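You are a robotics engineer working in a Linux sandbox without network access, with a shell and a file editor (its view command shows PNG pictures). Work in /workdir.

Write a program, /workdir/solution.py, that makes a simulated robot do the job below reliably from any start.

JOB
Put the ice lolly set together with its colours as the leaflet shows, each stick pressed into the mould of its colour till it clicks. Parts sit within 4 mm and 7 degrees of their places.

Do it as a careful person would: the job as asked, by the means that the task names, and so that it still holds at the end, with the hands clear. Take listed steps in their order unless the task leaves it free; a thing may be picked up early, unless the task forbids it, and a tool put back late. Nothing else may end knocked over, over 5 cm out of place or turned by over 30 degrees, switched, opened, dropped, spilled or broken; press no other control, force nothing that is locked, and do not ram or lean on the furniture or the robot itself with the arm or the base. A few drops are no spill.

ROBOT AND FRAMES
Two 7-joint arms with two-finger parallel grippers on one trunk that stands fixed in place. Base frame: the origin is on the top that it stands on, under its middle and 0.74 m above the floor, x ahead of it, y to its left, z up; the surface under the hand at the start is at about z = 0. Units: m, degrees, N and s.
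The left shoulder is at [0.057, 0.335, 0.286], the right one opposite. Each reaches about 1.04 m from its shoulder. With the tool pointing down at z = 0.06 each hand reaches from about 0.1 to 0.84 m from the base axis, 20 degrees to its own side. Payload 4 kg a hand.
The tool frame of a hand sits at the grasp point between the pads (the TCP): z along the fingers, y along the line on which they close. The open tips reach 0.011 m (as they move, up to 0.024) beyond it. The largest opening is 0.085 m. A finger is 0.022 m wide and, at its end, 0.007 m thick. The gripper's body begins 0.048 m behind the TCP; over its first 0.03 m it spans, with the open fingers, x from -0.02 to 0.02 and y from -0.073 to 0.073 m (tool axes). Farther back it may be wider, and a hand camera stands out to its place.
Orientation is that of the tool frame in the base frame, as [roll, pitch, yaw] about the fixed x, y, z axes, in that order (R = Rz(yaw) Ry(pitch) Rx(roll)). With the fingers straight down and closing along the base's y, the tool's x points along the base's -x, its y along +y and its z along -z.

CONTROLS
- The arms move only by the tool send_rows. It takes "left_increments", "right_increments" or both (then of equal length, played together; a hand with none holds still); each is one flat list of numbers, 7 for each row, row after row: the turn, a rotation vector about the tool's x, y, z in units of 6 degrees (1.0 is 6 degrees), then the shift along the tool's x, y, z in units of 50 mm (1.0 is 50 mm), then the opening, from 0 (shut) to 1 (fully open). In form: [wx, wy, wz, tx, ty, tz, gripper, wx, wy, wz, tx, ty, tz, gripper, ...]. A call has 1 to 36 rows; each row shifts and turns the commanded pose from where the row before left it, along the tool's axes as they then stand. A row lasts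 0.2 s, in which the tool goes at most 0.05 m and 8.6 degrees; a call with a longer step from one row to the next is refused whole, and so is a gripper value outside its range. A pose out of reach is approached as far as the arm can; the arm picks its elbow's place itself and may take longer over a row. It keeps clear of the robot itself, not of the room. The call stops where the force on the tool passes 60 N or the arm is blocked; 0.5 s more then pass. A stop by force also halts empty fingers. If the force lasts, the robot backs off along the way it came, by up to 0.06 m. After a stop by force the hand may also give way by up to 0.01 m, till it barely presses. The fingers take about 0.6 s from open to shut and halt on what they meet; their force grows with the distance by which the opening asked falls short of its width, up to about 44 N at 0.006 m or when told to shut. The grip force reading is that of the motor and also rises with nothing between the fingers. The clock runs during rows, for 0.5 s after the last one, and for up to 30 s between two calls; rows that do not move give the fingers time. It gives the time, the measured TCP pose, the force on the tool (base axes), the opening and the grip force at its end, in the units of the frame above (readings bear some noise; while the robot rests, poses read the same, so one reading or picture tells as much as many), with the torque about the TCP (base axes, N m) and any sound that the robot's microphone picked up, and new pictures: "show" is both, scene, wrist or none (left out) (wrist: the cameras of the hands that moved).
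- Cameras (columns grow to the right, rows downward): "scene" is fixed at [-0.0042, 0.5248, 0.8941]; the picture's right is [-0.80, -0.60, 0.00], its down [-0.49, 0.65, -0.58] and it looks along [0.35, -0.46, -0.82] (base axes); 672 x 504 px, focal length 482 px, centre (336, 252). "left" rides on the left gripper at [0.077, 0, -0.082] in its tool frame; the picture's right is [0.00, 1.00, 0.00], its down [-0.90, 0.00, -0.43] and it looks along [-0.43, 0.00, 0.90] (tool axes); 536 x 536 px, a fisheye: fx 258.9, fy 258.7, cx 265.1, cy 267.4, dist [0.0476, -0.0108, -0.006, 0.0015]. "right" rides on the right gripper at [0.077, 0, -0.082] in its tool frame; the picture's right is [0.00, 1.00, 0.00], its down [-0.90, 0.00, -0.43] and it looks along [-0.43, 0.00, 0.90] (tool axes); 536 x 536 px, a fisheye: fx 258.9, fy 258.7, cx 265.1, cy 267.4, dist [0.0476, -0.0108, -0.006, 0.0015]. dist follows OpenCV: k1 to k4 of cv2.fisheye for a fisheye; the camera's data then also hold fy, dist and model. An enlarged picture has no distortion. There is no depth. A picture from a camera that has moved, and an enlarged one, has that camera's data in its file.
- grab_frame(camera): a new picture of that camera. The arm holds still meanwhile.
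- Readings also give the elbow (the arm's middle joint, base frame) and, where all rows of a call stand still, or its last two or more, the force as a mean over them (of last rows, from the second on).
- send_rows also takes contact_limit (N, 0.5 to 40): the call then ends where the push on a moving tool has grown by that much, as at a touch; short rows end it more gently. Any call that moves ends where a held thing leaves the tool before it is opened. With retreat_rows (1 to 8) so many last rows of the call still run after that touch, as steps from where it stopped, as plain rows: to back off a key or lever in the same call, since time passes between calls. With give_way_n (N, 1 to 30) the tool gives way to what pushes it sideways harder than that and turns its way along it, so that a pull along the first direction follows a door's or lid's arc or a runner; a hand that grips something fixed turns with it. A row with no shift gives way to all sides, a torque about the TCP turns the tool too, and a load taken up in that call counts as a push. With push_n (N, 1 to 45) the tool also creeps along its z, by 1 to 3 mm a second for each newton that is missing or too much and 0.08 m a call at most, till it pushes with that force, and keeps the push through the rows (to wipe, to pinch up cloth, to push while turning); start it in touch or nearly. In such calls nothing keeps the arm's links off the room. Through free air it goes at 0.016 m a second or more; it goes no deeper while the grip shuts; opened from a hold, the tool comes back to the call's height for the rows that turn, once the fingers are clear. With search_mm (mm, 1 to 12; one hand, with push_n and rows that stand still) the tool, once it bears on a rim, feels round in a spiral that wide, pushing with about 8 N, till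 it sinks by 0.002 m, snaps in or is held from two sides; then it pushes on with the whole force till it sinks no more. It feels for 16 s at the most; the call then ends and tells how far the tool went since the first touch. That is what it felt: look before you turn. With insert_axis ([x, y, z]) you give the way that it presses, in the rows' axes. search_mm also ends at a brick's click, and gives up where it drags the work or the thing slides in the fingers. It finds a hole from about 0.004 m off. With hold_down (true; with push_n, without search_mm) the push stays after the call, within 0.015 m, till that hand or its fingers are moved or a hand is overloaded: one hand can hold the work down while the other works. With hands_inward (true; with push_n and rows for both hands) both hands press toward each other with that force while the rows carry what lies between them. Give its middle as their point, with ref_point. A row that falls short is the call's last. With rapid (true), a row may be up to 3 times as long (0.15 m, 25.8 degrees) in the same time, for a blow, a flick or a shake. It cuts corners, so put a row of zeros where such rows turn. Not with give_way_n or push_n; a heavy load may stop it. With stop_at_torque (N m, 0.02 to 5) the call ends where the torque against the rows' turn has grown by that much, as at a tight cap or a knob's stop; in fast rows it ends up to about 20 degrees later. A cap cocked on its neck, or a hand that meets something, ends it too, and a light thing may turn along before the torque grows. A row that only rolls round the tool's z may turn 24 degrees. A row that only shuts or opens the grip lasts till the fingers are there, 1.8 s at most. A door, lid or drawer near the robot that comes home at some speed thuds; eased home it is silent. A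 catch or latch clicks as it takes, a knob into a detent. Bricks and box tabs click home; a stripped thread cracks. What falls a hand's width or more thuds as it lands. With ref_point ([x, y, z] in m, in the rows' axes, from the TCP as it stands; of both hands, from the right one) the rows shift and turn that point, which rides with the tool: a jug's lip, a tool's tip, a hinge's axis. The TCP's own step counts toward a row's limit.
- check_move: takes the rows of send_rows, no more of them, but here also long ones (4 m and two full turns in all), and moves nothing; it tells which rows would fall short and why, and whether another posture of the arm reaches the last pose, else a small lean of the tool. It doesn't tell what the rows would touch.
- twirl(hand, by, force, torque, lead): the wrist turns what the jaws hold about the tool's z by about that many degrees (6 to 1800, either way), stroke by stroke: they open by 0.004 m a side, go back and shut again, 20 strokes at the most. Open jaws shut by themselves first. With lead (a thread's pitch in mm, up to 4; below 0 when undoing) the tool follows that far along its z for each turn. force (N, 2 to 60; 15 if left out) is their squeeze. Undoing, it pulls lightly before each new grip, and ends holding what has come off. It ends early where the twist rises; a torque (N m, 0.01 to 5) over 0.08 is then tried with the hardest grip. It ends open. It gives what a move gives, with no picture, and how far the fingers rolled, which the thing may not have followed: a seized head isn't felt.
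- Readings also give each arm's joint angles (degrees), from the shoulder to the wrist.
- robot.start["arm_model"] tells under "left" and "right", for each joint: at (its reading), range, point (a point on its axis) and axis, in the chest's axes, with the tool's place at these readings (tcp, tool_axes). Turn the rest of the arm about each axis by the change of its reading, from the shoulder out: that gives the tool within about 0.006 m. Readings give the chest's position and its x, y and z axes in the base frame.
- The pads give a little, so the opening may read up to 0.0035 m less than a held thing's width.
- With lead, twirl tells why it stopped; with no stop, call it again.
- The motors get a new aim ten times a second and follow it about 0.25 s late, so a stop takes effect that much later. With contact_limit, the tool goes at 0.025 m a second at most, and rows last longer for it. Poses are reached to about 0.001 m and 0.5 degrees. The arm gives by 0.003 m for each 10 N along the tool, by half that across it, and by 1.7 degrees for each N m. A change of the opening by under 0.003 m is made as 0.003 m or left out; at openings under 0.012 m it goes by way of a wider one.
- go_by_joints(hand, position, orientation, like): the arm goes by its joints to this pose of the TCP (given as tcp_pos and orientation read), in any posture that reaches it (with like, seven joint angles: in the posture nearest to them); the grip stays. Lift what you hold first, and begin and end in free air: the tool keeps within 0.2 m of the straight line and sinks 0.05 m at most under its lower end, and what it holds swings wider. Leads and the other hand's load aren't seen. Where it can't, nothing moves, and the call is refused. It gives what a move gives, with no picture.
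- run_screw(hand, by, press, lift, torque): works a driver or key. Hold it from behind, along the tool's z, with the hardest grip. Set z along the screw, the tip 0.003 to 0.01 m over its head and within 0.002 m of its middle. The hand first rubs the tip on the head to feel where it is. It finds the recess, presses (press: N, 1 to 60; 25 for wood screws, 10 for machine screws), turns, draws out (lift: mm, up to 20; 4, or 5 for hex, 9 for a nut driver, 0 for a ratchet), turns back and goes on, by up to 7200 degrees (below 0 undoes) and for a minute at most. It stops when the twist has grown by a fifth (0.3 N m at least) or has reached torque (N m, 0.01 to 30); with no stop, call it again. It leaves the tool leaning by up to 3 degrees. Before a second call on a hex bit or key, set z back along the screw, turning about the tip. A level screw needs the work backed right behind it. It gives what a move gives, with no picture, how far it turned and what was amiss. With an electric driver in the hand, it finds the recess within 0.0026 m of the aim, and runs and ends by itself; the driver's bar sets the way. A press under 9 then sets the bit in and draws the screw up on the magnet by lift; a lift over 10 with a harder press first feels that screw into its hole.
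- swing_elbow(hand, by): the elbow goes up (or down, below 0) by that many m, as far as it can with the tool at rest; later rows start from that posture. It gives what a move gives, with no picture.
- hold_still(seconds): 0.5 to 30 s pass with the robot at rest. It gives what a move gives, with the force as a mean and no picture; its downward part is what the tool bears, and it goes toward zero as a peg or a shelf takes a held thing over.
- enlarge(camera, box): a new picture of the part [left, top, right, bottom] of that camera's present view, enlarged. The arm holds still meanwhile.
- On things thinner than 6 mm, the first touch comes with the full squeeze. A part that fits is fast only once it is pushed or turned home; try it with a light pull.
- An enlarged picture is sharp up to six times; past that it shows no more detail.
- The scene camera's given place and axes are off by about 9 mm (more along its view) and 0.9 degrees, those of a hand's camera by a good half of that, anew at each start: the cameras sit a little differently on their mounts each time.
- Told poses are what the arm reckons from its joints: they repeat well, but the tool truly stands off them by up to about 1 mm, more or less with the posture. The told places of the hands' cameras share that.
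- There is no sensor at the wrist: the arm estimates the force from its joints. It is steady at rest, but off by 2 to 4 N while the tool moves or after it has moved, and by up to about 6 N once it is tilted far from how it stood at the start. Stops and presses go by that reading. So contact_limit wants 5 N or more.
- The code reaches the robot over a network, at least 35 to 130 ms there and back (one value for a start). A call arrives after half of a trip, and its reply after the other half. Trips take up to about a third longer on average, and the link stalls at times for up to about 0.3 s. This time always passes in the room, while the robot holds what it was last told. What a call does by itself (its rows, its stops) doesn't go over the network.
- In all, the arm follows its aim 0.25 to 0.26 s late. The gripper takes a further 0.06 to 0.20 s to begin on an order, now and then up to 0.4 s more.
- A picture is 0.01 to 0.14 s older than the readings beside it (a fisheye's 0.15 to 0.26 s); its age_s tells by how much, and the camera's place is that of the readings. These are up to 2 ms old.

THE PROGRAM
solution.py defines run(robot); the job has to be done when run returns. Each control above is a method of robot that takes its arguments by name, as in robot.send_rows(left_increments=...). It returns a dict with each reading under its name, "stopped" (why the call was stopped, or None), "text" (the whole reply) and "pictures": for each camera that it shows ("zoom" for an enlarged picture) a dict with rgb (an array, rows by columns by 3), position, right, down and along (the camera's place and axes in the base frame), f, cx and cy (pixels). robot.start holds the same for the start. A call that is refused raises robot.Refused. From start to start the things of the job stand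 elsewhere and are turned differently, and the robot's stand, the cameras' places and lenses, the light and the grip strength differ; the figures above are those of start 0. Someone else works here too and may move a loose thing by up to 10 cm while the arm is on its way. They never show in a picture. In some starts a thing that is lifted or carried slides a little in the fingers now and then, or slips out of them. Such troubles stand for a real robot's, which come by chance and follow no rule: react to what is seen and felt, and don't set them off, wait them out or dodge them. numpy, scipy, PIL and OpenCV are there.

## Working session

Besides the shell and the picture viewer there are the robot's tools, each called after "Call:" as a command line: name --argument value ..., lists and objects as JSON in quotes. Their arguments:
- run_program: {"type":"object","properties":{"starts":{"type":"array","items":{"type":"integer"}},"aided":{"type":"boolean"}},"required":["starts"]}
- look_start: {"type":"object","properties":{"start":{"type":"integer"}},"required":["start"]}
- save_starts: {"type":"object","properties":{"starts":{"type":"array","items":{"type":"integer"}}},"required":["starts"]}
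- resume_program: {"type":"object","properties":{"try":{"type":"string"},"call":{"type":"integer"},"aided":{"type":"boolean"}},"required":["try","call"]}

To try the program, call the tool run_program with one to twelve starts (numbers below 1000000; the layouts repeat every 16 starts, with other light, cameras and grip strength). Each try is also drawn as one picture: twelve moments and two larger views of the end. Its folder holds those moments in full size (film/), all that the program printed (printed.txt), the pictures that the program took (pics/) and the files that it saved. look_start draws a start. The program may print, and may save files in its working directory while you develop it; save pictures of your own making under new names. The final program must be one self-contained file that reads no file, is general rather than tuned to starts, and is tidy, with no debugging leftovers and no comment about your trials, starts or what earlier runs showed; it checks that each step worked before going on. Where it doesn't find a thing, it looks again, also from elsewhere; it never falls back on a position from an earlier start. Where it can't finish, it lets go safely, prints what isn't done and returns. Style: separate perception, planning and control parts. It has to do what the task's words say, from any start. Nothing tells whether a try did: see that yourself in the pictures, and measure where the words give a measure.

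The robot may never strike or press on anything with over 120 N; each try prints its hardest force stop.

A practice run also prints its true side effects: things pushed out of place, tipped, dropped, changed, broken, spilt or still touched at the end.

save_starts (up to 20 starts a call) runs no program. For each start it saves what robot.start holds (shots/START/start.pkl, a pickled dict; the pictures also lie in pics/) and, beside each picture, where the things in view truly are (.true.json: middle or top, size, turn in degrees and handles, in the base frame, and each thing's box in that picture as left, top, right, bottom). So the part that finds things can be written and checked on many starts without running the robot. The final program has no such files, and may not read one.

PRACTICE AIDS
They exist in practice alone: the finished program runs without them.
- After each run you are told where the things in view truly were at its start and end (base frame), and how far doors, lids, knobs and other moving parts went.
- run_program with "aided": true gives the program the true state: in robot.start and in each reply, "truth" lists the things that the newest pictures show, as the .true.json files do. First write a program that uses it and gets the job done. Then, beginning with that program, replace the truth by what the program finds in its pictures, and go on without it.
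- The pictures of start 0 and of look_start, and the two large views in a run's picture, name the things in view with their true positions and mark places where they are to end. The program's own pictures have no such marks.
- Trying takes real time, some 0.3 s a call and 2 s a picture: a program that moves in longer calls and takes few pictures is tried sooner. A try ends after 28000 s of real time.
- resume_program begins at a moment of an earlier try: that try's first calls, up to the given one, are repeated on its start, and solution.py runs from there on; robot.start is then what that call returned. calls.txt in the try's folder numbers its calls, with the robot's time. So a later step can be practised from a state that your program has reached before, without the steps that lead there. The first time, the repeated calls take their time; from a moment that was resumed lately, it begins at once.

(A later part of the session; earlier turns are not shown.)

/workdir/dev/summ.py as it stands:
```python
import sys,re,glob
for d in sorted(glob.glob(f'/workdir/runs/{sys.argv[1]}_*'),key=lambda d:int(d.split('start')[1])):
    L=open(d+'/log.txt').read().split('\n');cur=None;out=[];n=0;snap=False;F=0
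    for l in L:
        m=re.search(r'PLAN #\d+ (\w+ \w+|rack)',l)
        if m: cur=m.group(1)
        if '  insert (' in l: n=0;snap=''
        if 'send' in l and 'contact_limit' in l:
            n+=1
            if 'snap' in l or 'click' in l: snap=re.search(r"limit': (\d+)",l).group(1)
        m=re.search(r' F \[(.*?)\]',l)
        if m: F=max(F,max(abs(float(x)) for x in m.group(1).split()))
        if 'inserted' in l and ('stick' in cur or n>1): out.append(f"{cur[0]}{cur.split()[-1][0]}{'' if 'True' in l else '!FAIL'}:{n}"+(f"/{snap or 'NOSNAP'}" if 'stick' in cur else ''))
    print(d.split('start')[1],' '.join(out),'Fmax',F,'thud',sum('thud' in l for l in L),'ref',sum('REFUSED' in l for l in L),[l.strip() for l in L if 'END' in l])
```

```bash
cd /workdir && cat dev/lib.py dev/show.py dev/crop.py; cat src/p1_geometry.py
```

```text
import glob,pickle,json,sys,time
sys.path.insert(0,'/workdir/dev')
from mont import mont
for f in sorted(glob.glob('/workdir/src/p*.py')): exec(compile(open(f).read(),f,'exec'))
def tool(r,h):
    T=moved(*r[h+'_tcp_pos']);T[:3,:3]=Rotation.from_euler('xyz',r[h+'_orientation'],degrees=True).as_matrix();return T
PAL=np.array([[60,110,105],[0,200,200],[0,0,0],[128,128,128],[255,255,255],[190,150,100],[255,0,0],[255,130,0],[255,255,0],[0,220,0],[0,60,255],[170,0,220]],np.uint8)
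def draw(view,fits,scale=1,crop=None):
    im=cv2.resize(np.clip(view.image,0,255).astype(np.uint8),None,fx=scale,fy=scale,interpolation=cv2.INTER_CUBIC)
    for f in fits:
        p,w,_=outline(view,f.thing.kind,f.pose,3)
        if not len(p): continue
        hid=view.hidden(p,f.others)
        for q,h in zip(view.pixels(p),hid):
            if view.framing(q): cv2.circle(im,tuple(int(z) for z in ((q+.5)*scale-.5)*16),10+2*scale,(0,255,255) if h else (255,0,255),-1,cv2.LINE_AA,4)
    return im
KINDS={'base':BASE,'end':END,'rack':RACK,'mould':MOULD,'stick':STICK}
CENTRE={'base':.0075,'end':.028,'rack':.0135,'mould':.04,'stick':-.010}
def true_pose(t):
    k=t['name'].split()[-1]
    return moved(*t['centre'])@turned('z',t['yaw'])@turned('x',t['tilt'])@moved(z=-CENTRE[k])
def truths(s):
    out={}
    for c in ('scene','left','right'):
        for t in json.load(open(f'/workdir/shots/{s%16}/pics/000_{c}.true.json'))['things']: out[(t['name'],tuple(t['centre']))]=t
    return list(out.values())
def survey(s):
    S=pickle.load(open(glob.glob(f'/workdir/runs/0[01][09]_start{s}/survey.pkl')[0],'rb'))
    start=pickle.load(open(f'/workdir/shots/{s}/start.pkl','rb'))
    R=dict(start);arms={h:Arm(None,h,R) for h in ('left','right')};P=Planner(start,arms,[]);V=[]
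    for d in S:
        R.update(d['R']);h=d['hand']
        v=View(d['pic'],arms[h].mount,STAND+gripper(arms[h].width).placed(arms[h].pose)+P.arm_boxes(OTHER[h]));v.tag=d['tag'];v.hand=h;v.pic=d['pic'];V.append(v)
    return V,arms,P
def true_things(s):
    out=[]
    for t in truths(s):
        w=t['name'].split();k=KINDS[w[-1]];th=Thing(k,{'base':'white','rack':'white','end':'grey'}.get(w[-1],w[0]));th.pose=true_pose(t);th.truth=t;out.append(th)
    return out
def err(a,b,kind):
    c=moved(z=CENTRE[kind.name])
    return min((difference(a@c,b@r@c) for r in (np.eye(4),HALF_TURN)),key=lambda d:d[1])

def load_views(run,most=10**6):
    out=[None];f=open(f'/workdir/runs/{run}/views.pkl','rb');mounts={}
    while len(out)<=most:
        try:d=pickle.load(f)
        except EOFError:break
        v=View.__new__(View);v.told,v.focus,v.centre,v.distortion=d['told'],d['focus'],d['centre'],d['distortion']
        v.mount=mounts.setdefault(d['hand'],Slack(.006,.6));v.mount.shift=d['mount'];v.sway=Slack(.001,.15);v.blockers=Boxes(*d['blockers'])
        v.image=cv2.imdecode(d['image'],1).astype(np.float32);v.gains=d.get('gains',None)
        if v.gains is None:v.gains=balance(v.image)
        v.labels=labelled(v.image*v.gains);v.grain=math.sqrt(max(v.focus[0]/FISHEYE_FOCUS,1.0));v.d=d;v.enlarged_for=None;v.no=len(out);v.hand=d['hand'];v.tool=d['tool'];out.append(v)
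    return out
def scene_at(v):
    sc=Scene()
    for t in sc.things:t.pose,t.seated=v.d['things'][t.name];t.lost=t.pose is None
    sc.named={t.name:t for t in sc.things}
    return sc
def ps(p): return '(%.1f %.1f %.1f|%.1f %.1f %.1f)' % (*(p[:3, 3] * 1e3), *Rotation.from_matrix(p[:3, :3]).as_euler('xyz', degrees=True))
U=np.array([1e3,1e3,1e3,57.3,57.3,57.3]);U7=np.append(U,1)
np.set_printoptions(precision=1,suppress=True,linewidth=200)
def recal(V,n0=13):
    sc=scene_at(V[n0]);S=V[1:13]
    for k in range(2):
        fits=[Fit(t,levelled(t.pose),S,sc.others(t)) for t in sc.landmarks[-3:]]
        adjust(fits,(6,4,3,2,2),[*{v.mount for v in S},*(v.sway for v in S)])
        for f in fits:f.thing.pose=f.pose
def planner_at(v,lay):
    start=pickle.load(open(f'/workdir/shots/{lay%16}/start.pkl','rb'));S=scene_at(v);R=dict(start);arms={h:Arm(None,h,R) for h in SIDE};P=Planner(start,arms,S.things)
    def put(h,pose,j): R[h+'_tcp_pos']=pose[:3,3];R[h+'_orientation']=Rotation.from_matrix(pose[:3,:3]).as_euler('xyz',degrees=True);R[h+'_joint angles']=j
    ld=v.d['load'] and S.named[v.d['load']]
    if ld: keep,ld.pose=ld.pose,None
    P.choose_parking(60);P.put=put
    for h,j in v.d['joints'].items(): put(h,v.tool if h==v.hand else P.linkages[h].forward(j[None])[2][0],j)
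    R[v.hand+'_gripper_width']=v.d['width']
    if ld: arms[v.hand].hold(ld,keep)
    return S,P
# show.py RUN what nums... : refit the held part (or a named thing) in these zoom views and draw with matched edges
import sys;sys.path.insert(0,'/workdir/dev')
from lib import *
V=load_views(sys.argv[1]);ims=[]
for n in map(int,sys.argv[3:]):
    v=V[n];sc=scene_at(v);t=sc.named[v.d['load'] if sys.argv[2]=='held' else sys.argv[2]];W=[v]
    if v.grain>1.2: V[n-1].enlarged_for=t;W=[V[n-1],v]
    f=sc.held_fit(t,v.tool,W,PINCHED) if sys.argv[2]=='held' else sc.refit(t,W)
    print(n,ps(t.pose),ps(f.pose),'q%.2f f%.2f'%(f.quality,f.firmness),f.shift*U7)
    im=cv2.resize(np.clip(v.image,0,255).astype(np.uint8),None,fx=1.5,fy=1.5,interpolation=cv2.INTER_CUBIC)
    p,w,c=outline(v,t.kind,f.pose,3*v.grain);ok=v.framing(v.pixels(p),6)&~v.hidden(p,f.others)&(angle_between(p-v.pose[:3,3],v.pose[:3,2])<60);m=f.match(v,2)[0]
    for q,x in zip(v.pixels(p[ok]),m): cv2.circle(im,tuple(int(z) for z in ((q+.5)*1.5-.5)*16),22,(255,0,255) if abs(x)<1.2 else (0,255,255),-1,cv2.LINE_AA,4)
    ims.append(im)
cv2.imwrite('/tmp/m.png',np.hstack(ims)[...,::-1])
import sys,cv2,numpy as np
sys.path.insert(0,'/workdir/dev')
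from mont import mont
run=sys.argv[1];x0,y0,x1,y1=map(int,sys.argv[2].split(','));cols=int(sys.argv[3]);sc=float(sys.argv[4])
ims=[cv2.imread(f'/workdir/runs/{run}/v{int(n):03d}.jpg')[y0:y1,x0:x1,::-1].copy() for n in sys.argv[5:]]
mont(ims,'/tmp/m.png',cols,sc,sys.argv[5:])
"""Puts the ice lolly set together as its leaflet shows.

Perception fits models of the parts to the hand cameras' pictures, planning picks hands, grips
and paths that clear everything that was seen, control drives the arms, and the job ties them
together: it looks before each grip and each fitting, and checks each step before the next.
Lengths are in metres, angles in degrees, poses are 4 x 4 matrices in the base frame.
"""
import contextlib
import copy
import functools
import itertools
import math
from collections import Counter, namedtuple

import cv2
import numpy as np
from scipy.ndimage import binary_erosion, minimum_filter1d
from scipy.sparse.csgraph import dijkstra
from scipy.spatial import Delaunay
from scipy.spatial.transform import Rotation

# ======================================================================================
# Geometry
# ======================================================================================


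def moved(x=0.0, y=0.0, z=0.0):
    pose = np.eye(4)
    pose[:3, 3] = x, y, z
    return pose


def turned(axis, degrees):
    pose = np.eye(4)
    i, j = {'x': (1, 2), 'y': (2, 0), 'z': (0, 1)}[axis]
    cos, sin = math.cos(math.radians(degrees)), math.sin(math.radians(degrees))
    pose[i, i], pose[i, j], pose[j, i], pose[j, j] = cos, -sin, sin, cos
    return pose


def twist(step):
    """The pose of a shift (first three numbers) and a rotation vector in radians (last three)."""
    pose = moved(*step[:3])
    pose[:3, :3] = cv2.Rodrigues(np.array(step[3:], float))[0]
    return pose


def framed(position, z_axis, y_axis):
    """The pose at a position with the given z axis, and its y axis nearest to the given one."""
    z_axis = unit(np.array(z_axis, float))
    y_axis = unit(y_axis - z_axis * np.dot(y_axis, z_axis))
    pose = moved(*position)
    pose[:3, :3] = np.column_stack([np.cross(y_axis, z_axis), y_axis, z_axis])
    return pose


def inverse(pose):
    return np.linalg.inv(pose)


def apply(pose, points):
    return np.asarray(points) @ pose[:3, :3].T + pose[:3, 3]


def length(vectors):
    return np.sqrt(np.einsum('...i,...i', vectors, vectors))


def unit(vectors):
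    return vectors / np.maximum(length(vectors), 1e-12)[..., None]


def wrapped(degrees):
    return (degrees + 180.0) % 360.0 - 180.0


def heading(pose):
    return math.degrees(math.atan2(pose[1, 0], pose[0, 0]))


def levelled(pose):
    """The nearest pose that stands upright on the table."""
    return moved(*pose[:2, 3]) @ turned('z', heading(pose))


def nearest_twin(pose, other):
    """The pose of a symmetric part, or the same half a turn round, whichever is nearer to another."""
    return pose if pose[:3, 0] @ other[:3, 0] >= 0 else pose @ HALF_TURN


def rotation_vector(pose):
    return Rotation.from_matrix(pose[:3, :3]).as_rotvec()


def difference(first, second):
    """The distance and the angle between two poses."""
    step = inverse(first) @ second
    return length(step[:3, 3]), math.degrees(length(rotation_vector(step)))


def angle_between(first, second):
    return np.degrees(np.arccos(np.clip((unit(first) * unit(second)).sum(-1), -1.0, 1.0)))


UP = np.array([0.0, 0.0, 1.0])
HALF_TURN = turned('z', 180)
POINTING_DOWN = turned('y', 180)
CORNERS = np.array(list(itertools.product((-1.0, 1.0), repeat=3)))


class Boxes:
    """A set of oriented boxes."""

    def __init__(self, poses=(), halves=()):
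        self.poses = np.reshape(poses, (-1, 4, 4))
        self.halves = np.reshape(halves, (-1, 3))

    def __add__(self, other):
        return Boxes(np.concatenate([self.poses, other.poses]),
                     np.concatenate([self.halves, other.halves]))

    def placed(self, pose):
        return Boxes(pose @ self.poses, self.halves)

    def corners(self):
        return [apply(pose, CORNERS * half) for pose, half in zip(self.poses, self.halves)]

    def local(self, points):
        """Each point in the axes of each box."""
        axes = self.poses[:, :3, :3]
        turned_points = points @ axes.transpose(1, 0, 2).reshape(3, -1)
        return (turned_points.reshape(*points.shape[:-1], len(axes), 3)
                - np.einsum('kj,kji->ki', self.poses[:, :3, 3], axes))

    def distances(self, points):
        """The distance of each point to each box."""
        return length(np.maximum(np.abs(self.local(points)) - self.halves, 0.0))

    def lowest(self, poses):
        """The height of the lowest corner, with the boxes carried to each of the poses."""
        rows = np.einsum('mj,nji->mni', poses[:, 2], self.poses)
        return (rows[..., 3] - (np.abs(rows[..., :3]) * self.halves).sum(-1)).min(1)

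    def clearance(self, poses, others, enough=0.03):
        """The least gap to the other boxes (at most `enough`), when carried to each pose."""
        gaps = np.full(len(poses), enough)
        if not len(others.poses):
            return gaps
        carried = poses[:, None] @ self.poses
        rough = others.distances(carried[..., :3, 3]) - length(self.halves)[:, None]
        at, mine, theirs = np.nonzero(rough < enough)
        np.minimum.at(gaps, at, separation(carried[at, mine], self.halves[mine],
                                           others.poses[theirs], others.halves[theirs]))
        return gaps


def box(xs, ys, zs):
    """One box between the given bounds."""
    bounds = np.array([xs, ys, zs], float)
    return Boxes(moved(*bounds.mean(1)), np.abs(bounds[:, 1] - bounds[:, 0]) / 2)


def separation(poses_a, a, poses_b, b):
    """The gaps between pairs of boxes along their best separating axis; negative in overlap."""
    rot = np.einsum('pji,pjk->pik', poses_a[:, :3, :3], poses_b[:, :3, :3])
    way = np.einsum('pji,pj->pi', poses_a[:, :3, :3], poses_b[:, :3, 3] - poses_a[:, :3, 3])
    mag = np.abs(rot)
    faces_a = np.abs(way) - a - np.einsum('pik,pk->pi', mag, b)
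    faces_b = np.abs(np.einsum('pik,pi->pk', rot, way)) - b - np.einsum('pik,pi->pk', mag, a)
    nxt, prv = [1, 2, 0], [2, 0, 1]
    edges = (np.abs(way[:, prv, None] * rot[:, nxt] - way[:, nxt, None] * rot[:, prv])
             - a[:, nxt, None] * mag[:, prv] - a[:, prv, None] * mag[:, nxt]
             - b[:, None, nxt] * mag[:, :, prv] - b[:, None, prv] * mag[:, :, nxt])
    sine = np.sqrt(np.maximum(1.0 - rot ** 2, 1e-9))
    edges = np.where(sine > 0.05, edges / sine, -1.0).reshape(-1, 9)
    return np.concatenate([faces_a, faces_b, edges], axis=1).max(1)
```

```bash
cd /workdir && python dev/summ.py 018; grep -n "Trying again\|Looking every" runs/018_start*/printed.txt | cut -c1-150; cat dev/dbg.py
```

```text
0 rr:2 os:2/25 rs:2/25 ys:1/6 bs:1/6 gs:2/25 ps:1/6 Fmax 4.1 thud 0 ref 1 ['1131 END real 1237 cpu 190']
1 os:2/25 rs:1/6 ys:2/25 bs:2/25 gs:1/6 ps:2/25 Fmax 7.1 thud 0 ref 2 ['1174 END real 1309 cpu 247']
2 se:2 rr:3 os:2/25 rs:1/6 ys:1/6 bs:2/25 gs:2/25 ps:1/6 Fmax 5.3 thud 1 ref 1 ['1176 END real 1216 cpu 169']
3 rr:7 os:1/6 rs:1/6 ys:1/6 bs:1/6 gs:1/6 ps:2/25 Fmax 2.7 thud 0 ref 0 ['1043 END real 1162 cpu 177']
7 om:3 pm!FAIL:14 os:2/25 rs:2/25 ys:2/25 bs:2/25 gs:1/6 ps:2/25 Fmax 6.1 thud 0 ref 1 ['1701 END real 1614 cpu 359']
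8  Fmax 0 thud 0 ref 0 ['74 END real 372 cpu 76']
9 os:1/6 rs:1/6 ys:1/6 bs:2/25 gs:1/6 ps:1/6 Fmax 5.5 thud 0 ref 0 ['1158 END real 1259 cpu 195']
10 rr:6 gm:2 os:2/25 rs:1/6 ys:1/6 bs:2/25 gs:2/25 ps:1/6 Fmax 4.4 thud 1 ref 1 ['1452 END real 1489 cpu 287']
11 os:3/25 rs:2/25 ys:1/6 bs:2/25 gs:2/25 ps:1/6 Fmax 5.6 thud 0 ref 2 ['1246 END real 1300 cpu 196']
14 rr:2 os:2/25 rs:1/6 ys:2/25 bs:1/6 gs:1/6 ps:1/6 Fmax 5.5 thud 0 ref 1 ['1125 END real 1217 cpu 176']
runs/018_start0/printed.txt:1:Trying again: the rack is not where it was.
runs/018_start0/printed.txt:2:Trying again: the orange stick is not where it was.
runs/018_start0/printed.txt:3:Trying again: the rack is not where it was.
runs/018_start1/printed.txt:1:Trying again: the rack is not where it was.
runs/018_start10/printed.txt:1:Looking everything over: the first end slipped out of the right hand.
runs/018_start10/printed.txt:2:Trying again: the yellow stick does not sit in its place.
runs/018_start10/printed.txt:3:Looking everything over: the blue stick slipped out of the right hand.
runs/018_start10/printed.txt:4:Trying again: the blue stick needs another grip.
runs/018_start10/printed.txt:5:Trying again: the blue stick needs another grip.
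runs/018_start10/printed.txt:6:Looking everything over: the blue stick slipped out of the left hand.
runs/018_start11/printed.txt:1:Looking everything over: the blue stick slipped out of the left hand.
runs/018_start14/printed.txt:1:Trying again: the red stick needs another grip.
runs/018_start14/printed.txt:2:Trying again: the green stick is not where it was.
runs/018_start14/printed.txt:3:Looking everything over: the purple stick slipped out of the left hand.
runs/018_start2/printed.txt:1:Looking everything over: the rack slipped out of the left hand.
runs/018_start2/printed.txt:2:Looking everything over: the blue stick slipped out of the left hand.
runs/018_start7/printed.txt:1:Trying again: the purple mould did not go home.
runs/018_start7/printed.txt:2:Trying again: the yellow stick needs another grip.
runs/018_start7/printed.txt:3:Trying again: the yellow stick needs another grip.
runs/018_start7/printed.txt:4:Trying again: the right arm does not get where it should.
runs/018_start7/printed.txt:5:Looking everything over: the orange mould is nowhere to be seen.
runs/018_start9/printed.txt:1:Looking everything over: the purple stick slipped out of the left hand.


# ---- development harness ----
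import pickle, re, time, traceback
_LOG = open('log.txt', 'w'); _T0 = time.time(); _N = [0]; _STATE = {}
np.set_printoptions(precision=1, suppress=True, linewidth=200)
def log(*a):
    print('%5.0f' % _STATE.get('t', 0), *a, file=_LOG, flush=True)
def _ps(p):
    return '(%.1f %.1f %.1f|%.1f %.1f %.1f)' % (*(p[:3, 3] * 1e3), *Rotation.from_matrix(p[:3, :3]).as_euler('xyz', degrees=True))
def _draw(view, fits):
    im = np.clip(view.image, 0, 255).astype(np.uint8)
    im = cv2.resize(im, None, fx=2, fy=2, interpolation=cv2.INTER_CUBIC)
    for f in fits:
        p, w, _ = outline(view, f.thing.kind, f.pose, 5)
        if len(p):
            for q, h in zip(view.pixels(p), view.hidden(p, f.others)):
                if view.framing(q): cv2.circle(im, tuple(int(z) for z in ((q + .5) * 2 - .5) * 16), 16, (0, 255, 255) if h else (255, 0, 255), -1, cv2.LINE_AA, 4)
    return im
class _Robot:
    def __init__(s, r): s.r, s.start, s.Refused, s.n = r, r.start, r.Refused, 0
    def __getattr__(s, name):
        def call(**k):
            try: rep = getattr(s.r, name)(**k)
            except s.r.Refused as e:
                log('  REFUSED', name, str(e)[:200]); raise
            s.n += 1; _STATE['t'] = rep.get('time_s', _STATE.get('t', 0))
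            h = k.get('hand') or k.get('camera') or ('left' if 'left_increments' in k else 'right')
            opts = {a: b for a, b in k.items() if a in ('contact_limit', 'push_n', 'search_mm')}
            heard = [l for l in rep['text'].split('\n') if 'heard' in l]
            if name not in ('grab_frame', 'enlarge') and (opts and opts.get('contact_limit') != BUMP or heard or rep.get('stopped') or _STATE.get('all')):
                log('   #%d' % s.n, name[:4], h[0], opts, np.array(rep[h + '_tcp_pos']) * 1e3, 'F', np.array(rep[h + '_contact_force']), 'w%.1f' % (rep[h + '_gripper_width'] * 1e3), re.sub(r'stopped in |\(.* hand\)|;.*|the force on the tool changed by as much as was asked', '', rep.get('stopped') or '')[:90], *heard)
            _STATE['n'] = s.n
            return rep
        return call
def _wrap(cls, name, before=None, after=None):
    old = getattr(cls, name)
    def new(self, *a, **k):
        t = time.process_time()
        if before: before(self, *a, **k)
        r = old(self, *a, **k)
        if after: after(self, r, time.process_time() - t, *a, **k)
        return r
    setattr(cls, name, new)
def _view(self, v, dt, arm, picture=None):
    if isinstance(v, list):
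        if len(v) < 2: return
        v = v[1]
    _N[0] += 1; v.no = _N[0]; v.fits = []; _STATE['views'].append(v)
    for w in _STATE['views'][:-3]:
        _flush(w)
    _STATE['views'] = _STATE['views'][-3:]
    pickle.dump(dict(told=v.told, focus=v.focus, centre=v.centre, distortion=v.distortion, mount=v.mount.shift, gains=v.gains, hand=arm.hand, tool=arm.pose, width=arm.width,
                     blockers=(v.blockers.poses, v.blockers.halves), image=cv2.imencode('.png', np.clip(v.image + .5, 0, 255).astype(np.uint8))[1], load=arm.load and arm.load.name,
                     things={t.name: (t.pose, t.seated) for t in _STATE['scene'].things}, joints={h: a.joints for h, a in self.arms.items()}), _STATE['vf']); _STATE['vf'].flush()
def _flush(v):
    if v.fits: cv2.imwrite('v%03d.jpg' % v.no, _draw(v, v.fits)[..., ::-1], [1, 80])
def _fit(tag):
    def after(self, f, dt, *a, **k):
        if f is None: return log('  ', tag, a[0].name, 'none %.1fs' % dt)
        for v in f.views[-2:]: v.fits.append(f)
        d = difference(f.pose, f.pivot @ f.from_pivot)
        log('  ', tag, f.thing.name, 'v%d' % f.views[-1].no, 'q%.2f f%.2f n%d' % (f.quality, f.firmness, len(f.misses)), _ps(f.pose), 'shift', f.shift * [1e3, 1e3, 1e3, 57.3, 57.3, 57.3, 1], '%.1fs' % dt if dt > .5 else '')
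    return after
_STATE['views'] = []; _STATE['vf'] = open('views.pkl', 'wb')
_wrap(Body, 'view', after=_view); _wrap(Body, 'close_views', after=_view)
_wrap(Scene, 'refit', after=_fit('refit')); _wrap(Scene, 'held_fit', after=_fit('held')); _wrap(Scene, 'best_fit', after=_fit('best'))
_old_fitted = Scene.fitted
def _fitted(self, thing, pose, views, spread=RESTING, *a):
    f = _old_fitted(self, thing, pose, views, spread, *a)
    if not a and spread[0] in (SEATED[0], LOOSE[0] / 3): _fit('seated')(self, f, 0)
    if a and a[0] == (8, 5, 3, 2) and len(f.misses) > 40 and f.shown > .5 and f.quality < .4: _fit('DOUBT')(self, f, 0)
    return f
Scene.fitted = _fitted
def _pinch(th, g):
    return min(range(len(th.kind.pinches)), key=lambda i: abs(th.kind.pinches[i].width - g.width) + length(g.pose[:3, 3] - th.kind.pinches[i].point) / 10)
def _vs(th, v):
    return v and '%s p%d lean%.0f pen%.0f' % (v.hand, _pinch(th, v.grip), angle_between((v.pose @ v.grip.pose)[:3, 2], -UP), v.grip.penalty)
_wrap(Planner, 'transfer', after=lambda s, p, dt, th, *a: th in s.things and log('PLAN #%d' % _STATE['n'], th.name, p and ('%.1f' % p.cost, _vs(th, p.picking), p.handover and _vs(th, p.handover.taking), _vs(th, p.placing)), '%.1fs' % dt))
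_wrap(Scout, 'look_at', before=lambda s, p, *a, **k: log(' look_at', p * 1e3))
_wrap(Scout, 'locate', before=lambda s, t, *a, **k: log('LOCATE', t.name))
_wrap(Handler, 'insert', before=lambda s, arm, goal: log('  insert', _ps(arm.load.pose), 'goal', _ps(goal)), after=lambda s, r, dt, arm, goal: log('  inserted', r, (arm.load.pose[:3, 3] - goal[:3, 3]) * 1e3))
_wrap(Scene, 'calibrate', after=lambda s, r, dt, views: log('  calibrated', [m.shift * [1e3, 1e3, 1e3, 57.3, 57.3, 57.3] for m in {v.mount for v in views}]))
_print = print
def print(*a, **k):
    if not k: log('PRINT', *a)
    _print(*a, **k)
_run = run
_wrap(Scene, '__init__', after=lambda s, *a: _STATE.update(scene=s))
def run(robot):
    try:
        _run(_Robot(robot))
    except Exception:
        log(traceback.format_exc()); _print(traceback.format_exc()[-600:])
    for v in _STATE['views']: _flush(v)
    log('END real %.0f cpu %.0f' % (time.time() - _T0, time.process_time()))
```

```bash
cd /workdir && for s in 3 10; do echo == $s; awk '/PLAN.* rack/{p=1} /PLAN.* orange mould/{p=0} p' runs/018_start$s/log.txt | cut -c1-190 | tail -32; done
```

```text
== 3
  204 PLAN #102 rack ('0.9', 'left p0 lean0 pen0', None, 'left p0 lean0 pen0') 0.0s
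  219    refit rack v36 q0.85 f0.84 n514 (267.2 -222.0 0.7|-0.0 0.1 71.4) shift [ 2.1  1.1  0.7 -0.1  0.  -0.  -0.1] 
  223    refit rack v37 q0.88 f0.88 n1007 (267.0 -222.1 1.0|0.0 0.1 71.3) shift [-0.3 -0.1  1.  -0.1  0.1 -0.  -0.4] 
  226    #114 send l {'contact_limit': 6.0} [ 266.7 -222.5   33.2] F [ 0.7 -0.1  1.6] w33.6 
  229 PLAN #116 rack ('0.3', None, None, 'left p0 lean0 pen0') 0.0s
  233    held rack v39 q0.93 f0.95 n784 (517.7 109.5 169.0|-0.0 -0.0 95.4) shift [ 0.2 -0.4  1.6  0.1 -0.  -0.  -0.1] 2.7s
  233    refit base v39 q0.74 f0.83 n90 (317.6 94.6 -0.0|-0.0 0.0 -84.5) shift [-0.3  4.4 -0.   0.   0.   0.1 -0. ] 
  240    held rack v40 q0.91 f0.94 n481 (318.3 90.1 170.3|-0.2 -0.3 95.4) shift [-0.1 -0.2 -0.6  0.  -0.2 -0.1  0. ] 1.5s
  247    held rack v41 q0.88 f0.91 n482 (317.7 94.6 75.7|0.3 0.1 95.9) shift [ 0.2 -0.   0.1 -0.1 -0.  -0.   0. ] 1.4s
  249   insert (317.6 94.7 70.4|0.3 0.1 95.5) goal (317.6 94.6 50.7|0.0 0.0 95.5)
  254    #132 send l {'contact_limit': 6.0} [316.8  93.5  91.3] F [-0.2  0.1 -1.7] w12.0 row 4 : 
  255    #133 send l {'contact_limit': 10} [316.8  92.9  89.7] F [-0.9  0.2 -0.1] w12.0 row 5 : 
  261    #139 send l {'contact_limit': 6.0} [317.6  93.8  90. ] F [-0.5 -0.2  0.2] w12.0 row 6 : 
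  262    #140 send l {'contact_limit': 10} [316.5  93.6  89.8] F [ 0.4  0.2 -1.9] w12.0 row 4 : 
  268    #146 send l {'contact_limit': 6.0} [316.5  96.   94.5] F [-1.1  0.5 -0.2] w12.0 row 5 : 
  271    #149 send l {'contact_limit': 6.0} [317.6  91.8  89.5] F [ 1.3 -0.4 -0.3] w12.0 row 6 : 
  273    #150 send l {'contact_limit': 10} [317.   92.4  84.4] F [ 0.6 -1.6  1. ] w12.0 row 5 : 
  273   inserted True [ 0.4 -2.1  0. ]
  275    seated rack v43 q0.92 f0.95 n506 (318.0 94.4 51.3|-0.1 -0.0 -84.8) shift [ 0.4 -0.2  0.6 -0.   0.1 -0.2 -0.2] 
  275    seated rack v43 q0.92 f0.94 n506 (318.1 94.4 51.7|-0.3 -0.1 -84.8) shift [ 0.4 -0.1  1.  -0.1  0.2 -0.3 -0.3] 
== 10
  233 PLAN #122 rack None 0.0s
  233 PLAN #122 rack ('0.9', 'left p0 lean0 pen0', None, 'left p0 lean0 pen0') 0.0s
  250    refit rack v44 q0.90 f0.81 n483 (195.8 -134.9 0.4|0.0 0.1 120.2) shift [ 0.  -1.1  0.4 -0.1 -0.  -0.  -0.5] 
  253    refit rack v45 q0.89 f0.85 n1020 (195.7 -134.3 0.2|0.0 0.1 120.2) shift [-0.1  0.6  0.2 -0.1 -0.   0.  -0.7] 
  257    #135 send l {'contact_limit': 6.0} [ 195.5 -134.3   32.2] F [ 0.5 -1.6  0.6] w33.6 
  261 PLAN #137 rack ('0.3', None, None, 'left p0 lean0 pen0') 0.1s
  265    held rack v46 q0.91 f0.86 n541 (221.9 -139.3 114.3|0.3 0.2 90.3) shift [-0.2 -1.7  6.  -0.   0.2  0.  -0.1] 1.6s
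  274    #143 send l {'contact_limit': 6.0} [ 217.9 -140.2   37.2] F [-0.4  2.8  2.7] w12.2 
  277 PLAN #145 rack ('2.4', 'right p0 lean0 pen0', None, 'right p0 lean0 pen0') 0.0s
  291    refit rack v47 q0.91 f0.90 n481 (219.9 -138.8 0.5|0.0 -0.1 89.9) shift [-0.1  1.2  0.5  0.1  0.  -0.1 -0.4] 
  296    refit rack v48 q0.92 f0.90 n1014 (219.9 -138.8 0.7|-0.0 -0.2 90.0) shift [-0.  -0.1  0.7  0.2 -0.   0.1 -0.6] 
  299    #158 send r {'contact_limit': 6.0} [ 219.9 -139.1   32. ] F [1.3 1.2 2. ] w33.6 
  302 PLAN #160 rack ('0.2', None, None, 'right p0 lean0 pen0') 0.0s
  308    held rack v50 q0.94 f0.95 n848 (428.6 150.5 169.2|0.1 0.3 82.3) shift [ 0.2  2.   1.2  0.1 -0.1 -0.1 -0. ] 3.0s
  308    refit base v50 q0.73 f0.84 n102 (229.6 180.0 -0.0|-0.0 0.0 -98.3) shift [ 0.7  0.9 -0.   0.   0.  -0.2 -0.2] 
  315    held rack v51 q0.91 f0.92 n536 (229.6 178.5 169.8|-0.1 0.3 82.3) shift [ 0.  -0.4 -0.2 -0.1 -0.1 -0.  -0. ] 1.7s
  322    held rack v52 q0.92 f0.94 n535 (229.5 180.6 75.3|-0.2 -0.3 81.8) shift [-0.  -0.1  0.   0.1  0.   0.  -0. ] 1.6s
  324   insert (229.3 179.6 71.0|0.2 0.3 81.7) goal (229.6 180.0 50.7|0.0 0.0 81.7)
  329    #176 send r {'contact_limit': 6.0} [228.  179.8  91.6] F [ 0.3  1.4 -0.4] w12.2 row 5 : 
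  334    #182 send r {'contact_limit': 6.0} [227.7 179.9  90.8] F [0.5 0.6 0.4] w12.2 row 5 : 
  339    #188 send r {'contact_limit': 6.0} [228.7 182.9  93.6] F [0.7 0.7 0.8] w12.2 row 4 : 
  344    #194 send r {'contact_limit': 6.0} [228.3 177.9  92.2] F [ 2.   0.4 -0.5] w12.2 row 4 : 
  350    #200 send r {'contact_limit': 6.0} [226.7 181.1  93. ] F [-0.5  1.8 -1.6] w12.2 row 4 : 
  355    #206 send r {'contact_limit': 6.0} [230.6 180.5  84. ] F [ 1.4 -0.1  0.6] w12.2 row 6 : 
  355   inserted True [2.4 0.8 0.9]
  358    seated rack v53 q0.90 f0.92 n475 (232.3 179.3 50.7|-0.0 0.1 -98.2) shift [ 2.7 -0.7 -0.   0.1  0.   0.1 -0.3] 
  358    seated rack v53 q0.90 f0.92 n475 (232.3 179.3 50.8|-0.1 0.1 -98.2) shift [ 2.8 -0.7  0.1  0.2  0.1  0.1 -0.3] 
```

```bash
cd /workdir && for s in 0 1 2 3 7 9 10 11 14; do echo == $s; awk '/PLAN.* orange mould/{exit} 1' runs/018_start$s/log.txt | grep -E "refit base|PLAN.*None, None|PLAN.*None, '.*p.*\) .*XX|seated rack|inserted" | uniq | awk '{ if ($2=="PLAN") print "  PLAN",$4,$5,$(NF-4); else if ($2=="inserted") print; else print $2,$3,$4,$5,$7,$8,$9,$12}' | tail -12 | tr '\n' ';' | tr -s ' '; echo; done
```

```text
== 0
 137 inserted True [-0.2 0.5 0.6];refit base v22 q0.89 n387 (321.4 125.6 -105.0); PLAN first end 'right;refit base v28 q0.90 n284 (321.4 125.4 -105.1);refit base v30 q0.91 n286 (321.2 125.2 -105.2); 179 inserted True [-0.5 0. -0.2];refit base v32 q0.76 n354 (321.1 125.2 -105.1); PLAN rack ('0.4', 'left;refit base v40 q0.78 n87 (320.2 128.3 -105.1); 256 inserted True [ 0.6 -0.6 1.8];seated rack v43 q0.94 n462 (319.5 128.6 -105.2);seated rack v43 q0.93 n462 (319.5 128.6 -105.2);
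== 1
 135 inserted True [ 0.3 0.2 -0.1];refit base v22 q0.91 n377 (360.2 242.9 175.5); PLAN second end 'right;refit base v28 q0.91 n225 (361.2 242.7 175.4);refit base v30 q0.91 n240 (361.2 242.4 175.4); 186 inserted True [ 0.5 -0.2 1.8];refit base v32 q0.87 n330 (361.2 242.6 175.6); PLAN rack ('0.6', 'left;refit base v36 q0.70 n132 (362.1 242.1 175.5); 241 inserted True [-0.1 0.1 -0.6];seated rack v40 q0.91 n504 (361.8 242.3 175.6);seated rack v40 q0.91 n504 (361.7 242.3 175.6);
== 2
refit base v22 q0.95 n400 (309.9 19.5 -89.1); PLAN first end 'left;refit base v28 q0.91 n226 (306.6 21.6 -89.0);refit base v30 q0.88 n279 (307.0 20.9 -88.9); 194 inserted True [-0. -0.1 0.4];refit base v32 q0.91 n443 (306.4 21.4 -89.0);refit base v38 q0.90 n663 (307.5 21.4 -89.1); PLAN rack ('0.3', 'left;refit base v45 q0.79 n101 (305.0 20.6 -88.9); 292 inserted True [ 1.3 -0.6 0.7];seated rack v49 q0.88 n493 (306.6 21.8 -88.9);seated rack v49 q0.89 n493 (306.6 21.8 -88.9);
== 3
 159 inserted True [0.1 0.5 0.1];refit base v24 q0.91 n411 (318.3 90.7 -84.8); PLAN second end 'right;refit base v30 q0.89 n275 (318.0 90.3 -84.6);refit base v32 q0.92 n274 (318.1 90.1 -84.5); 202 inserted True [-0.1 -0.1 -0.3];refit base v34 q0.94 n352 (318.0 90.1 -84.6); PLAN rack ('0.3', 'left;refit base v39 q0.74 n90 (317.6 94.6 -84.5); 273 inserted True [ 0.4 -2.1 0. ];seated rack v43 q0.92 n506 (318.0 94.4 -84.8);seated rack v43 q0.92 n506 (318.1 94.4 -84.8);
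== 7
refit base v22 q0.91 n379 (251.0 236.3 179.3); PLAN first end 'right;refit base v28 q0.91 n299 (252.0 237.7 179.2);refit base v30 q0.85 n285 (251.6 238.4 179.2); 196 inserted True [ 0.2 -0.3 -0.2];refit base v32 q0.88 n462 (252.1 237.6 179.1); PLAN rack ('0.3', 'left; PLAN rack ('0.3', 'right;refit base v40 q0.85 n149 (251.6 237.8 179.0); 305 inserted True [ 0.3 0.1 -0.5];seated rack v43 q0.93 n480 (251.5 237.9 179.1);seated rack v43 q0.93 n480 (251.5 237.9 179.1);
== 9
 156 inserted True [-0.6 -0. 0. ];refit base v24 q0.93 n391 (272.3 106.4 -95.2); PLAN second end 'right;refit base v30 q0.93 n287 (272.9 106.4 -95.0);refit base v32 q0.81 n271 (272.7 106.1 -94.8); 200 inserted True [-0.8 0.1 -0.3];refit base v34 q0.91 n361 (273.6 106.0 -95.0); PLAN rack ('0.5', 'left;refit base v38 q0.78 n102 (273.2 105.8 -95.0); 261 inserted True [ 0.5 -0. 0.4];seated rack v41 q0.92 n452 (273.7 105.9 -95.2);seated rack v41 q0.93 n452 (273.7 105.9 -95.2);
== 10
refit base v31 q0.94 n856 (229.5 179.9 -98.3); PLAN first end 'right;refit base v39 q0.93 n278 (228.7 179.3 -98.2);refit base v41 q0.90 n252 (228.4 179.3 -98.0); 231 inserted True [ 0.5 -0. -0.1];refit base v43 q0.92 n362 (228.8 179.1 -98.1); PLAN rack ('0.3', 'left; PLAN rack ('0.2', 'right;refit base v50 q0.73 n102 (229.6 180.0 -98.3); 355 inserted True [2.4 0.8 0.9];seated rack v53 q0.90 n475 (232.3 179.3 -98.2);seated rack v53 q0.90 n475 (232.3 179.3 -98.2);
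== 11
refit base v22 q0.87 n495 (219.8 25.0 -177.0); PLAN second end 'left; PLAN second end 'right;refit base v34 q0.87 n319 (219.8 24.2 -177.2);refit base v36 q0.85 n164 (220.2 24.3 -177.2); 232 inserted True [-0.1 0.8 0.4];refit base v38 q0.88 n342 (219.7 23.5 -177.1); PLAN rack ('0.3', 'left;refit base v43 q0.73 n101 (223.7 24.0 -177.1); 290 inserted True [-0.4 -0.4 0.5];seated rack v47 q0.94 n513 (223.2 23.7 -176.9);seated rack v47 q0.93 n513 (223.2 23.7 -176.9);
== 14
 131 inserted True [ 0.2 -0.2 0.9];refit base v22 q0.92 n388 (247.7 119.9 172.7); PLAN second end 'right;refit base v28 q0.91 n245 (250.0 120.2 172.6);refit base v30 q0.81 n212 (250.2 120.4 172.5); 187 inserted True [0.2 0. 0.6];refit base v32 q0.88 n345 (250.2 120.5 172.6); PLAN rack ('0.9', 'left;refit base v36 q0.83 n96 (246.9 121.7 172.7); 245 inserted True [ 0.9 -0.4 0.1];seated rack v39 q0.93 n443 (247.6 121.3 172.7);seated rack v39 q0.93 n446 (247.6 121.3 172.7);
```

```bash
cd /workdir && for s in 0 1 14 10; do echo == $s; grep -B4 -A7 "not where it was\|does not sit" runs/018_start$s/log.txt | grep -v "  #" | cut -c1-170; done
```

```text
== 0
  181    seated first end v32 q0.79 f0.82 n201 (286.9 18.5 9.4|-3.9 0.6 -104.8) shift [-3.1  0.7  4.4  1.6  3.6  0.3 -0.1] 
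  181 PLAN #93 rack ('1.0', 'left p0 lean0 pen0', None, 'left p0 lean0 pen0') 0.0s
  197    refit rack v33 q0.85 f0.84 n468 (320.1 -217.0 0.8|0.0 0.2 87.9) shift [ 0.4  0.5  0.8 -0.2  0.  -0.  -0.1] 
  199    DOUBT rack v34 q0.07 f0.13 n504 (322.4 -212.7 0.7|0.0 0.2 88.0) shift [ 2.3  4.2 -0.2 -0.  -0.   0.2 -0.1] 
  199 PRINT Trying again: the rack is not where it was.
  199 LOCATE rack
  199  look_at [ 320. -220.    0.]
  205    best rack v36 q0.95 f0.95 n750 (288.0 -176.9 0.4|0.0 0.0 88.0) shift [-2.1  4.   0.4 -0.   0.   1.4 -0.1] 
  205 PLAN #106 rack ('1.3', 'left p0 lean0 pen0', None, 'left p0 lean0 pen0') 0.0s
  215    refit rack v37 q0.86 f0.85 n467 (288.4 -176.8 0.9|-0.0 -0.0 88.0) shift [ 0.4  0.2  0.9  0.  -0.  -0.  -0.2] 
  217    refit rack v38 q0.89 f0.86 n984 (288.4 -177.0 1.1|0.0 -0.0 88.1) shift [ 0.1 -0.3  1.1  0.   0.   0.  -0.4] 
--
  505    seated purple mould v103 q0.75 f0.87 n275 (271.4 74.1 5.9|-0.0 0.7 -106.2) shift [-0.   0.5  0.9  0.7 -0.2 -1.1 -0.8] 
  505    seated purple mould v103 q0.79 f0.91 n273 (272.9 75.5 7.1|0.6 1.7 -106.5) shift [ 0.5  1.2  2.   1.4 -1.1 -1.4 -1. ] 
  505 PLAN #336 orange stick ('4.0', 'left p2 lean1 pen0', 'right p0 lean52 pen0', 'right p0 lean0 pen0') 1.0s
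  509    DOUBT orange stick v104 q0.19 f0.09 n82 (190.9 -156.8 15.4|106.0 0.0 -57.7) shift [-6.4 -0.7 -0.  -0.   0.  -3.3 -0.2] 
  509 PRINT Trying again: the orange stick is not where it was.
  509 LOCATE orange stick
  509  look_at [ 180. -160.    0.]
  516    best orange stick v107 q0.90 f1.00 n175 (191.2 -155.5 15.3|106.0 0.0 -47.5) shift [-0.9 -1.  -0.2 -0.   0.   2.1 -0.3] 0.8s
  516 PLAN #345 orange stick ('4.5', 'left p2 lean1 pen0', 'right p0 lean68 pen0', 'right p0 lean0 pen0') 0.9s
  529    refit orange stick v109 q0.87 f0.89 n233 (191.6 -154.9 15.2|106.0 -0.0 -47.5) shift [ 0.5  0.5 -0.3 -0.   0.   0.   0. ] 
  534    refit orange stick v111 q0.90 f0.89 n497 (191.6 -154.7 15.1|106.0 0.0 -47.5) shift [ 0.   0.2 -0.5 -0.   0.  -0.   0. ] 
--
  981 PLAN #676 purple stick ('1.1', None, None, 'left p0 lean1 pen0') 0.3s
  999    held purple stick v211 q0.81 f0.98 n99 (266.8 72.7 203.7|0.3 0.1 74.8) shift [-0.8  2.4  6.2 -0.2 -0.   0.1 -0.1] 0.8s
  999    seated purple mould v211 q0.64 f0.89 n136 (272.1 72.8 6.0|0.1 0.2 -105.2) shift [ 2.8  1.2  1.   0.2 -0.1 -0.2 -0.4] 
  999    refit rack v211 q0.44 f0.30 n134 (316.1 129.8 50.8|0.0 -0.0 -102.1) shift [-2.1  3.1  0.1 -0.   0.   3.   0.3] 
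  999 PRINT Trying again: the rack is not where it was.
  999 LOCATE rack
  999  look_at [320. 120.   0.]
 1017    best rack v213 q0.49 f0.64 n906 (321.3 126.7 50.8|-0.0 -0.0 74.9) shift [ 3.2  0.1  0.1  0.  -0.   0.6  0.1] 
 1017  look_at [321.3 126.7  54.8]
 1021    best rack v215 q0.46 f0.58 n1807 (321.1 127.0 50.4|0.0 0.0 74.9) shift [ 2.9  0.4 -0.3 -0.   0.   0.6  0.1] 
 1021  look_at [600. 120.   0.]
 1029    best rack v217 q0.41 f0.57 n2423 (321.2 126.9 50.4|0.1 0.0 74.9) shift [ 3.1  0.3 -0.3 -0.   0.1  0.6  0.1] 0.8s
== 1
  968 PLAN #624 green stick ('1.0', None, None, 'left p0 lean1 pen0') 0.2s
  983    held green stick v192 q0.80 f0.89 n108 (429.0 270.5 206.1|-0.2 0.0 175.5) shift [ 0.4  1.9 -0.9  0.2 -0.  -0.  -0.1] 0.8s
  983    seated green mould v192 q0.58 f0.83 n128 (432.0 270.4 4.3|-0.2 0.0 175.6) shift [ 3.3 -2.1 -0.7  0.2 -0.   0.2 -0.1] 
  983    refit rack v192 q0.47 f0.40 n159 (363.1 244.8 50.8|0.0 0.0 175.9) shift [ 2.9  0.1  0.1 -0.  -0.   0.5  0.4] 
  983 PRINT Trying again: the rack is not where it was.
  983 LOCATE rack
  983  look_at [360. 240.   0.]
 1004    best rack v194 q0.49 f0.70 n925 (362.4 244.4 50.7|0.0 0.1 175.4) shift [-3.8 -0.3  0.  -0.  -0.1 -1.1 -0. ] 
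 1004  look_at [362.4 244.4  54.7]
 1018    best rack v196 q0.49 f0.69 n1850 (362.5 244.4 50.9|0.1 0.1 175.4) shift [-3.8 -0.3  0.2 -0.1 -0.1 -1.1 -0. ] 0.7s
 1018  look_at [360. 460.   0.]
 1029    best rack v198 q0.50 f0.68 n2547 (362.4 244.5 50.7|0.1 0.1 175.3) shift [ 2.2 -0.2  0.  -0.1 -0.1  2.  -0. ] 1.1s
== 14
  606    refit red stick v119 q0.87 f0.96 n195 (580.1 -205.4 11.3|105.2 -0.4 40.1) shift [ 2.5 -4.9 -3.9 -0.4 -0.8  4.5 -0.1] 
  606 PRINT Trying again: the red stick needs another grip.
  606 PLAN #401 red stick ('8.1', 'right p2 lean20 pen4', 'left p0 lean45 pen0', 'left p0 lean0 pen0') 0.7s
  619    DOUBT green stick v120 q0.07 f0.48 n46 (474.9 -349.3 14.1|106.4 2.8 118.6) shift [ 3.4  2.8  0.   0.   0.   1.4 -0.1] 
  619 PRINT Trying again: the green stick is not where it was.
  619 LOCATE green stick
  619  look_at [ 480. -340.    0.]
  628    best green stick v123 q0.83 f0.90 n198 (471.0 -351.4 13.1|105.6 -3.1 115.8) shift [-0.4  0.2 -1.8  3.   1.  -0.5 -0.1] 0.5s
  628 PLAN #411 red stick ('9.9', 'right p2 lean20 pen4', 'left p0 lean30 pen0', 'left p0 lean0 pen0') 0.7s
  633    refit red stick v125 q0.81 f0.69 n236 (579.7 -204.1 15.0|106.0 -0.0 39.9) shift [-0.5  1.3 -0.5  0.   0.  -0.2 -0.6] 
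  637    refit red stick v127 q0.57 f0.53 n494 (579.1 -204.7 14.8|106.0 -0.0 40.0) shift [-0.5 -0.6 -0.7 -0.  -0.   0.1 -0.4] 
== 10
  859   inserted True [-0.5 -0.4  3.7]
  862    refit rack v167 q0.81 f0.95 n234 (233.6 178.0 50.9|-0.0 -0.0 -98.3) shift [ 0.2 -0.9  0.2 -0.   0.   0.6 -0. ] 
  862    seated yellow stick v167 q0.81 f0.87 n140 (254.4 108.3 82.5|-0.1 -0.3 -99.0) shift [-2.4  0.5 -2.5 -0.3  0.1 -0.7 -0.2] 
  862    seated yellow stick v167 q0.87 f1.00 n139 (254.5 109.0 80.9|0.1 -0.4 -99.0) shift [-2.3  1.2 -4.1 -0.4 -0.1 -0.7  0.2] 
  862 PRINT Trying again: the yellow stick does not sit in its place.
  862 LOCATE yellow stick
  862  look_at [260. 100.   0.]
  871    seated yellow stick v169 q0.74 f0.82 n151 (255.1 108.1 84.1|0.4 -0.2 -99.4) shift [-1.7  0.2 -0.9 -0.3 -0.4 -1.1 -0.4] 
  871    seated yellow stick v169 q0.74 f0.82 n151 (255.2 108.1 83.8|0.6 -0.3 -99.9) shift [-1.6  0.3 -1.2 -0.3 -0.5 -1.5 -0.3] 
  871 PLAN #593 blue stick ('4.6', 'left p2 lean1 pen0', 'right p0 lean68 pen0', 'right p0 lean0 pen0') 0.9s
  882    refit blue stick v171 q0.83 f0.77 n235 (555.8 62.8 15.2|106.0 -0.0 73.8) shift [ 0.2 -0.8 -0.3 -0.  -0.  -0.  -0.4] 
  884    refit blue stick v173 q0.83 f0.77 n506 (555.5 63.1 15.3|106.0 -0.0 73.8) shift [-0.2  0.2 -0.2 -0.  -0.   0.1 -0.3] 
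```

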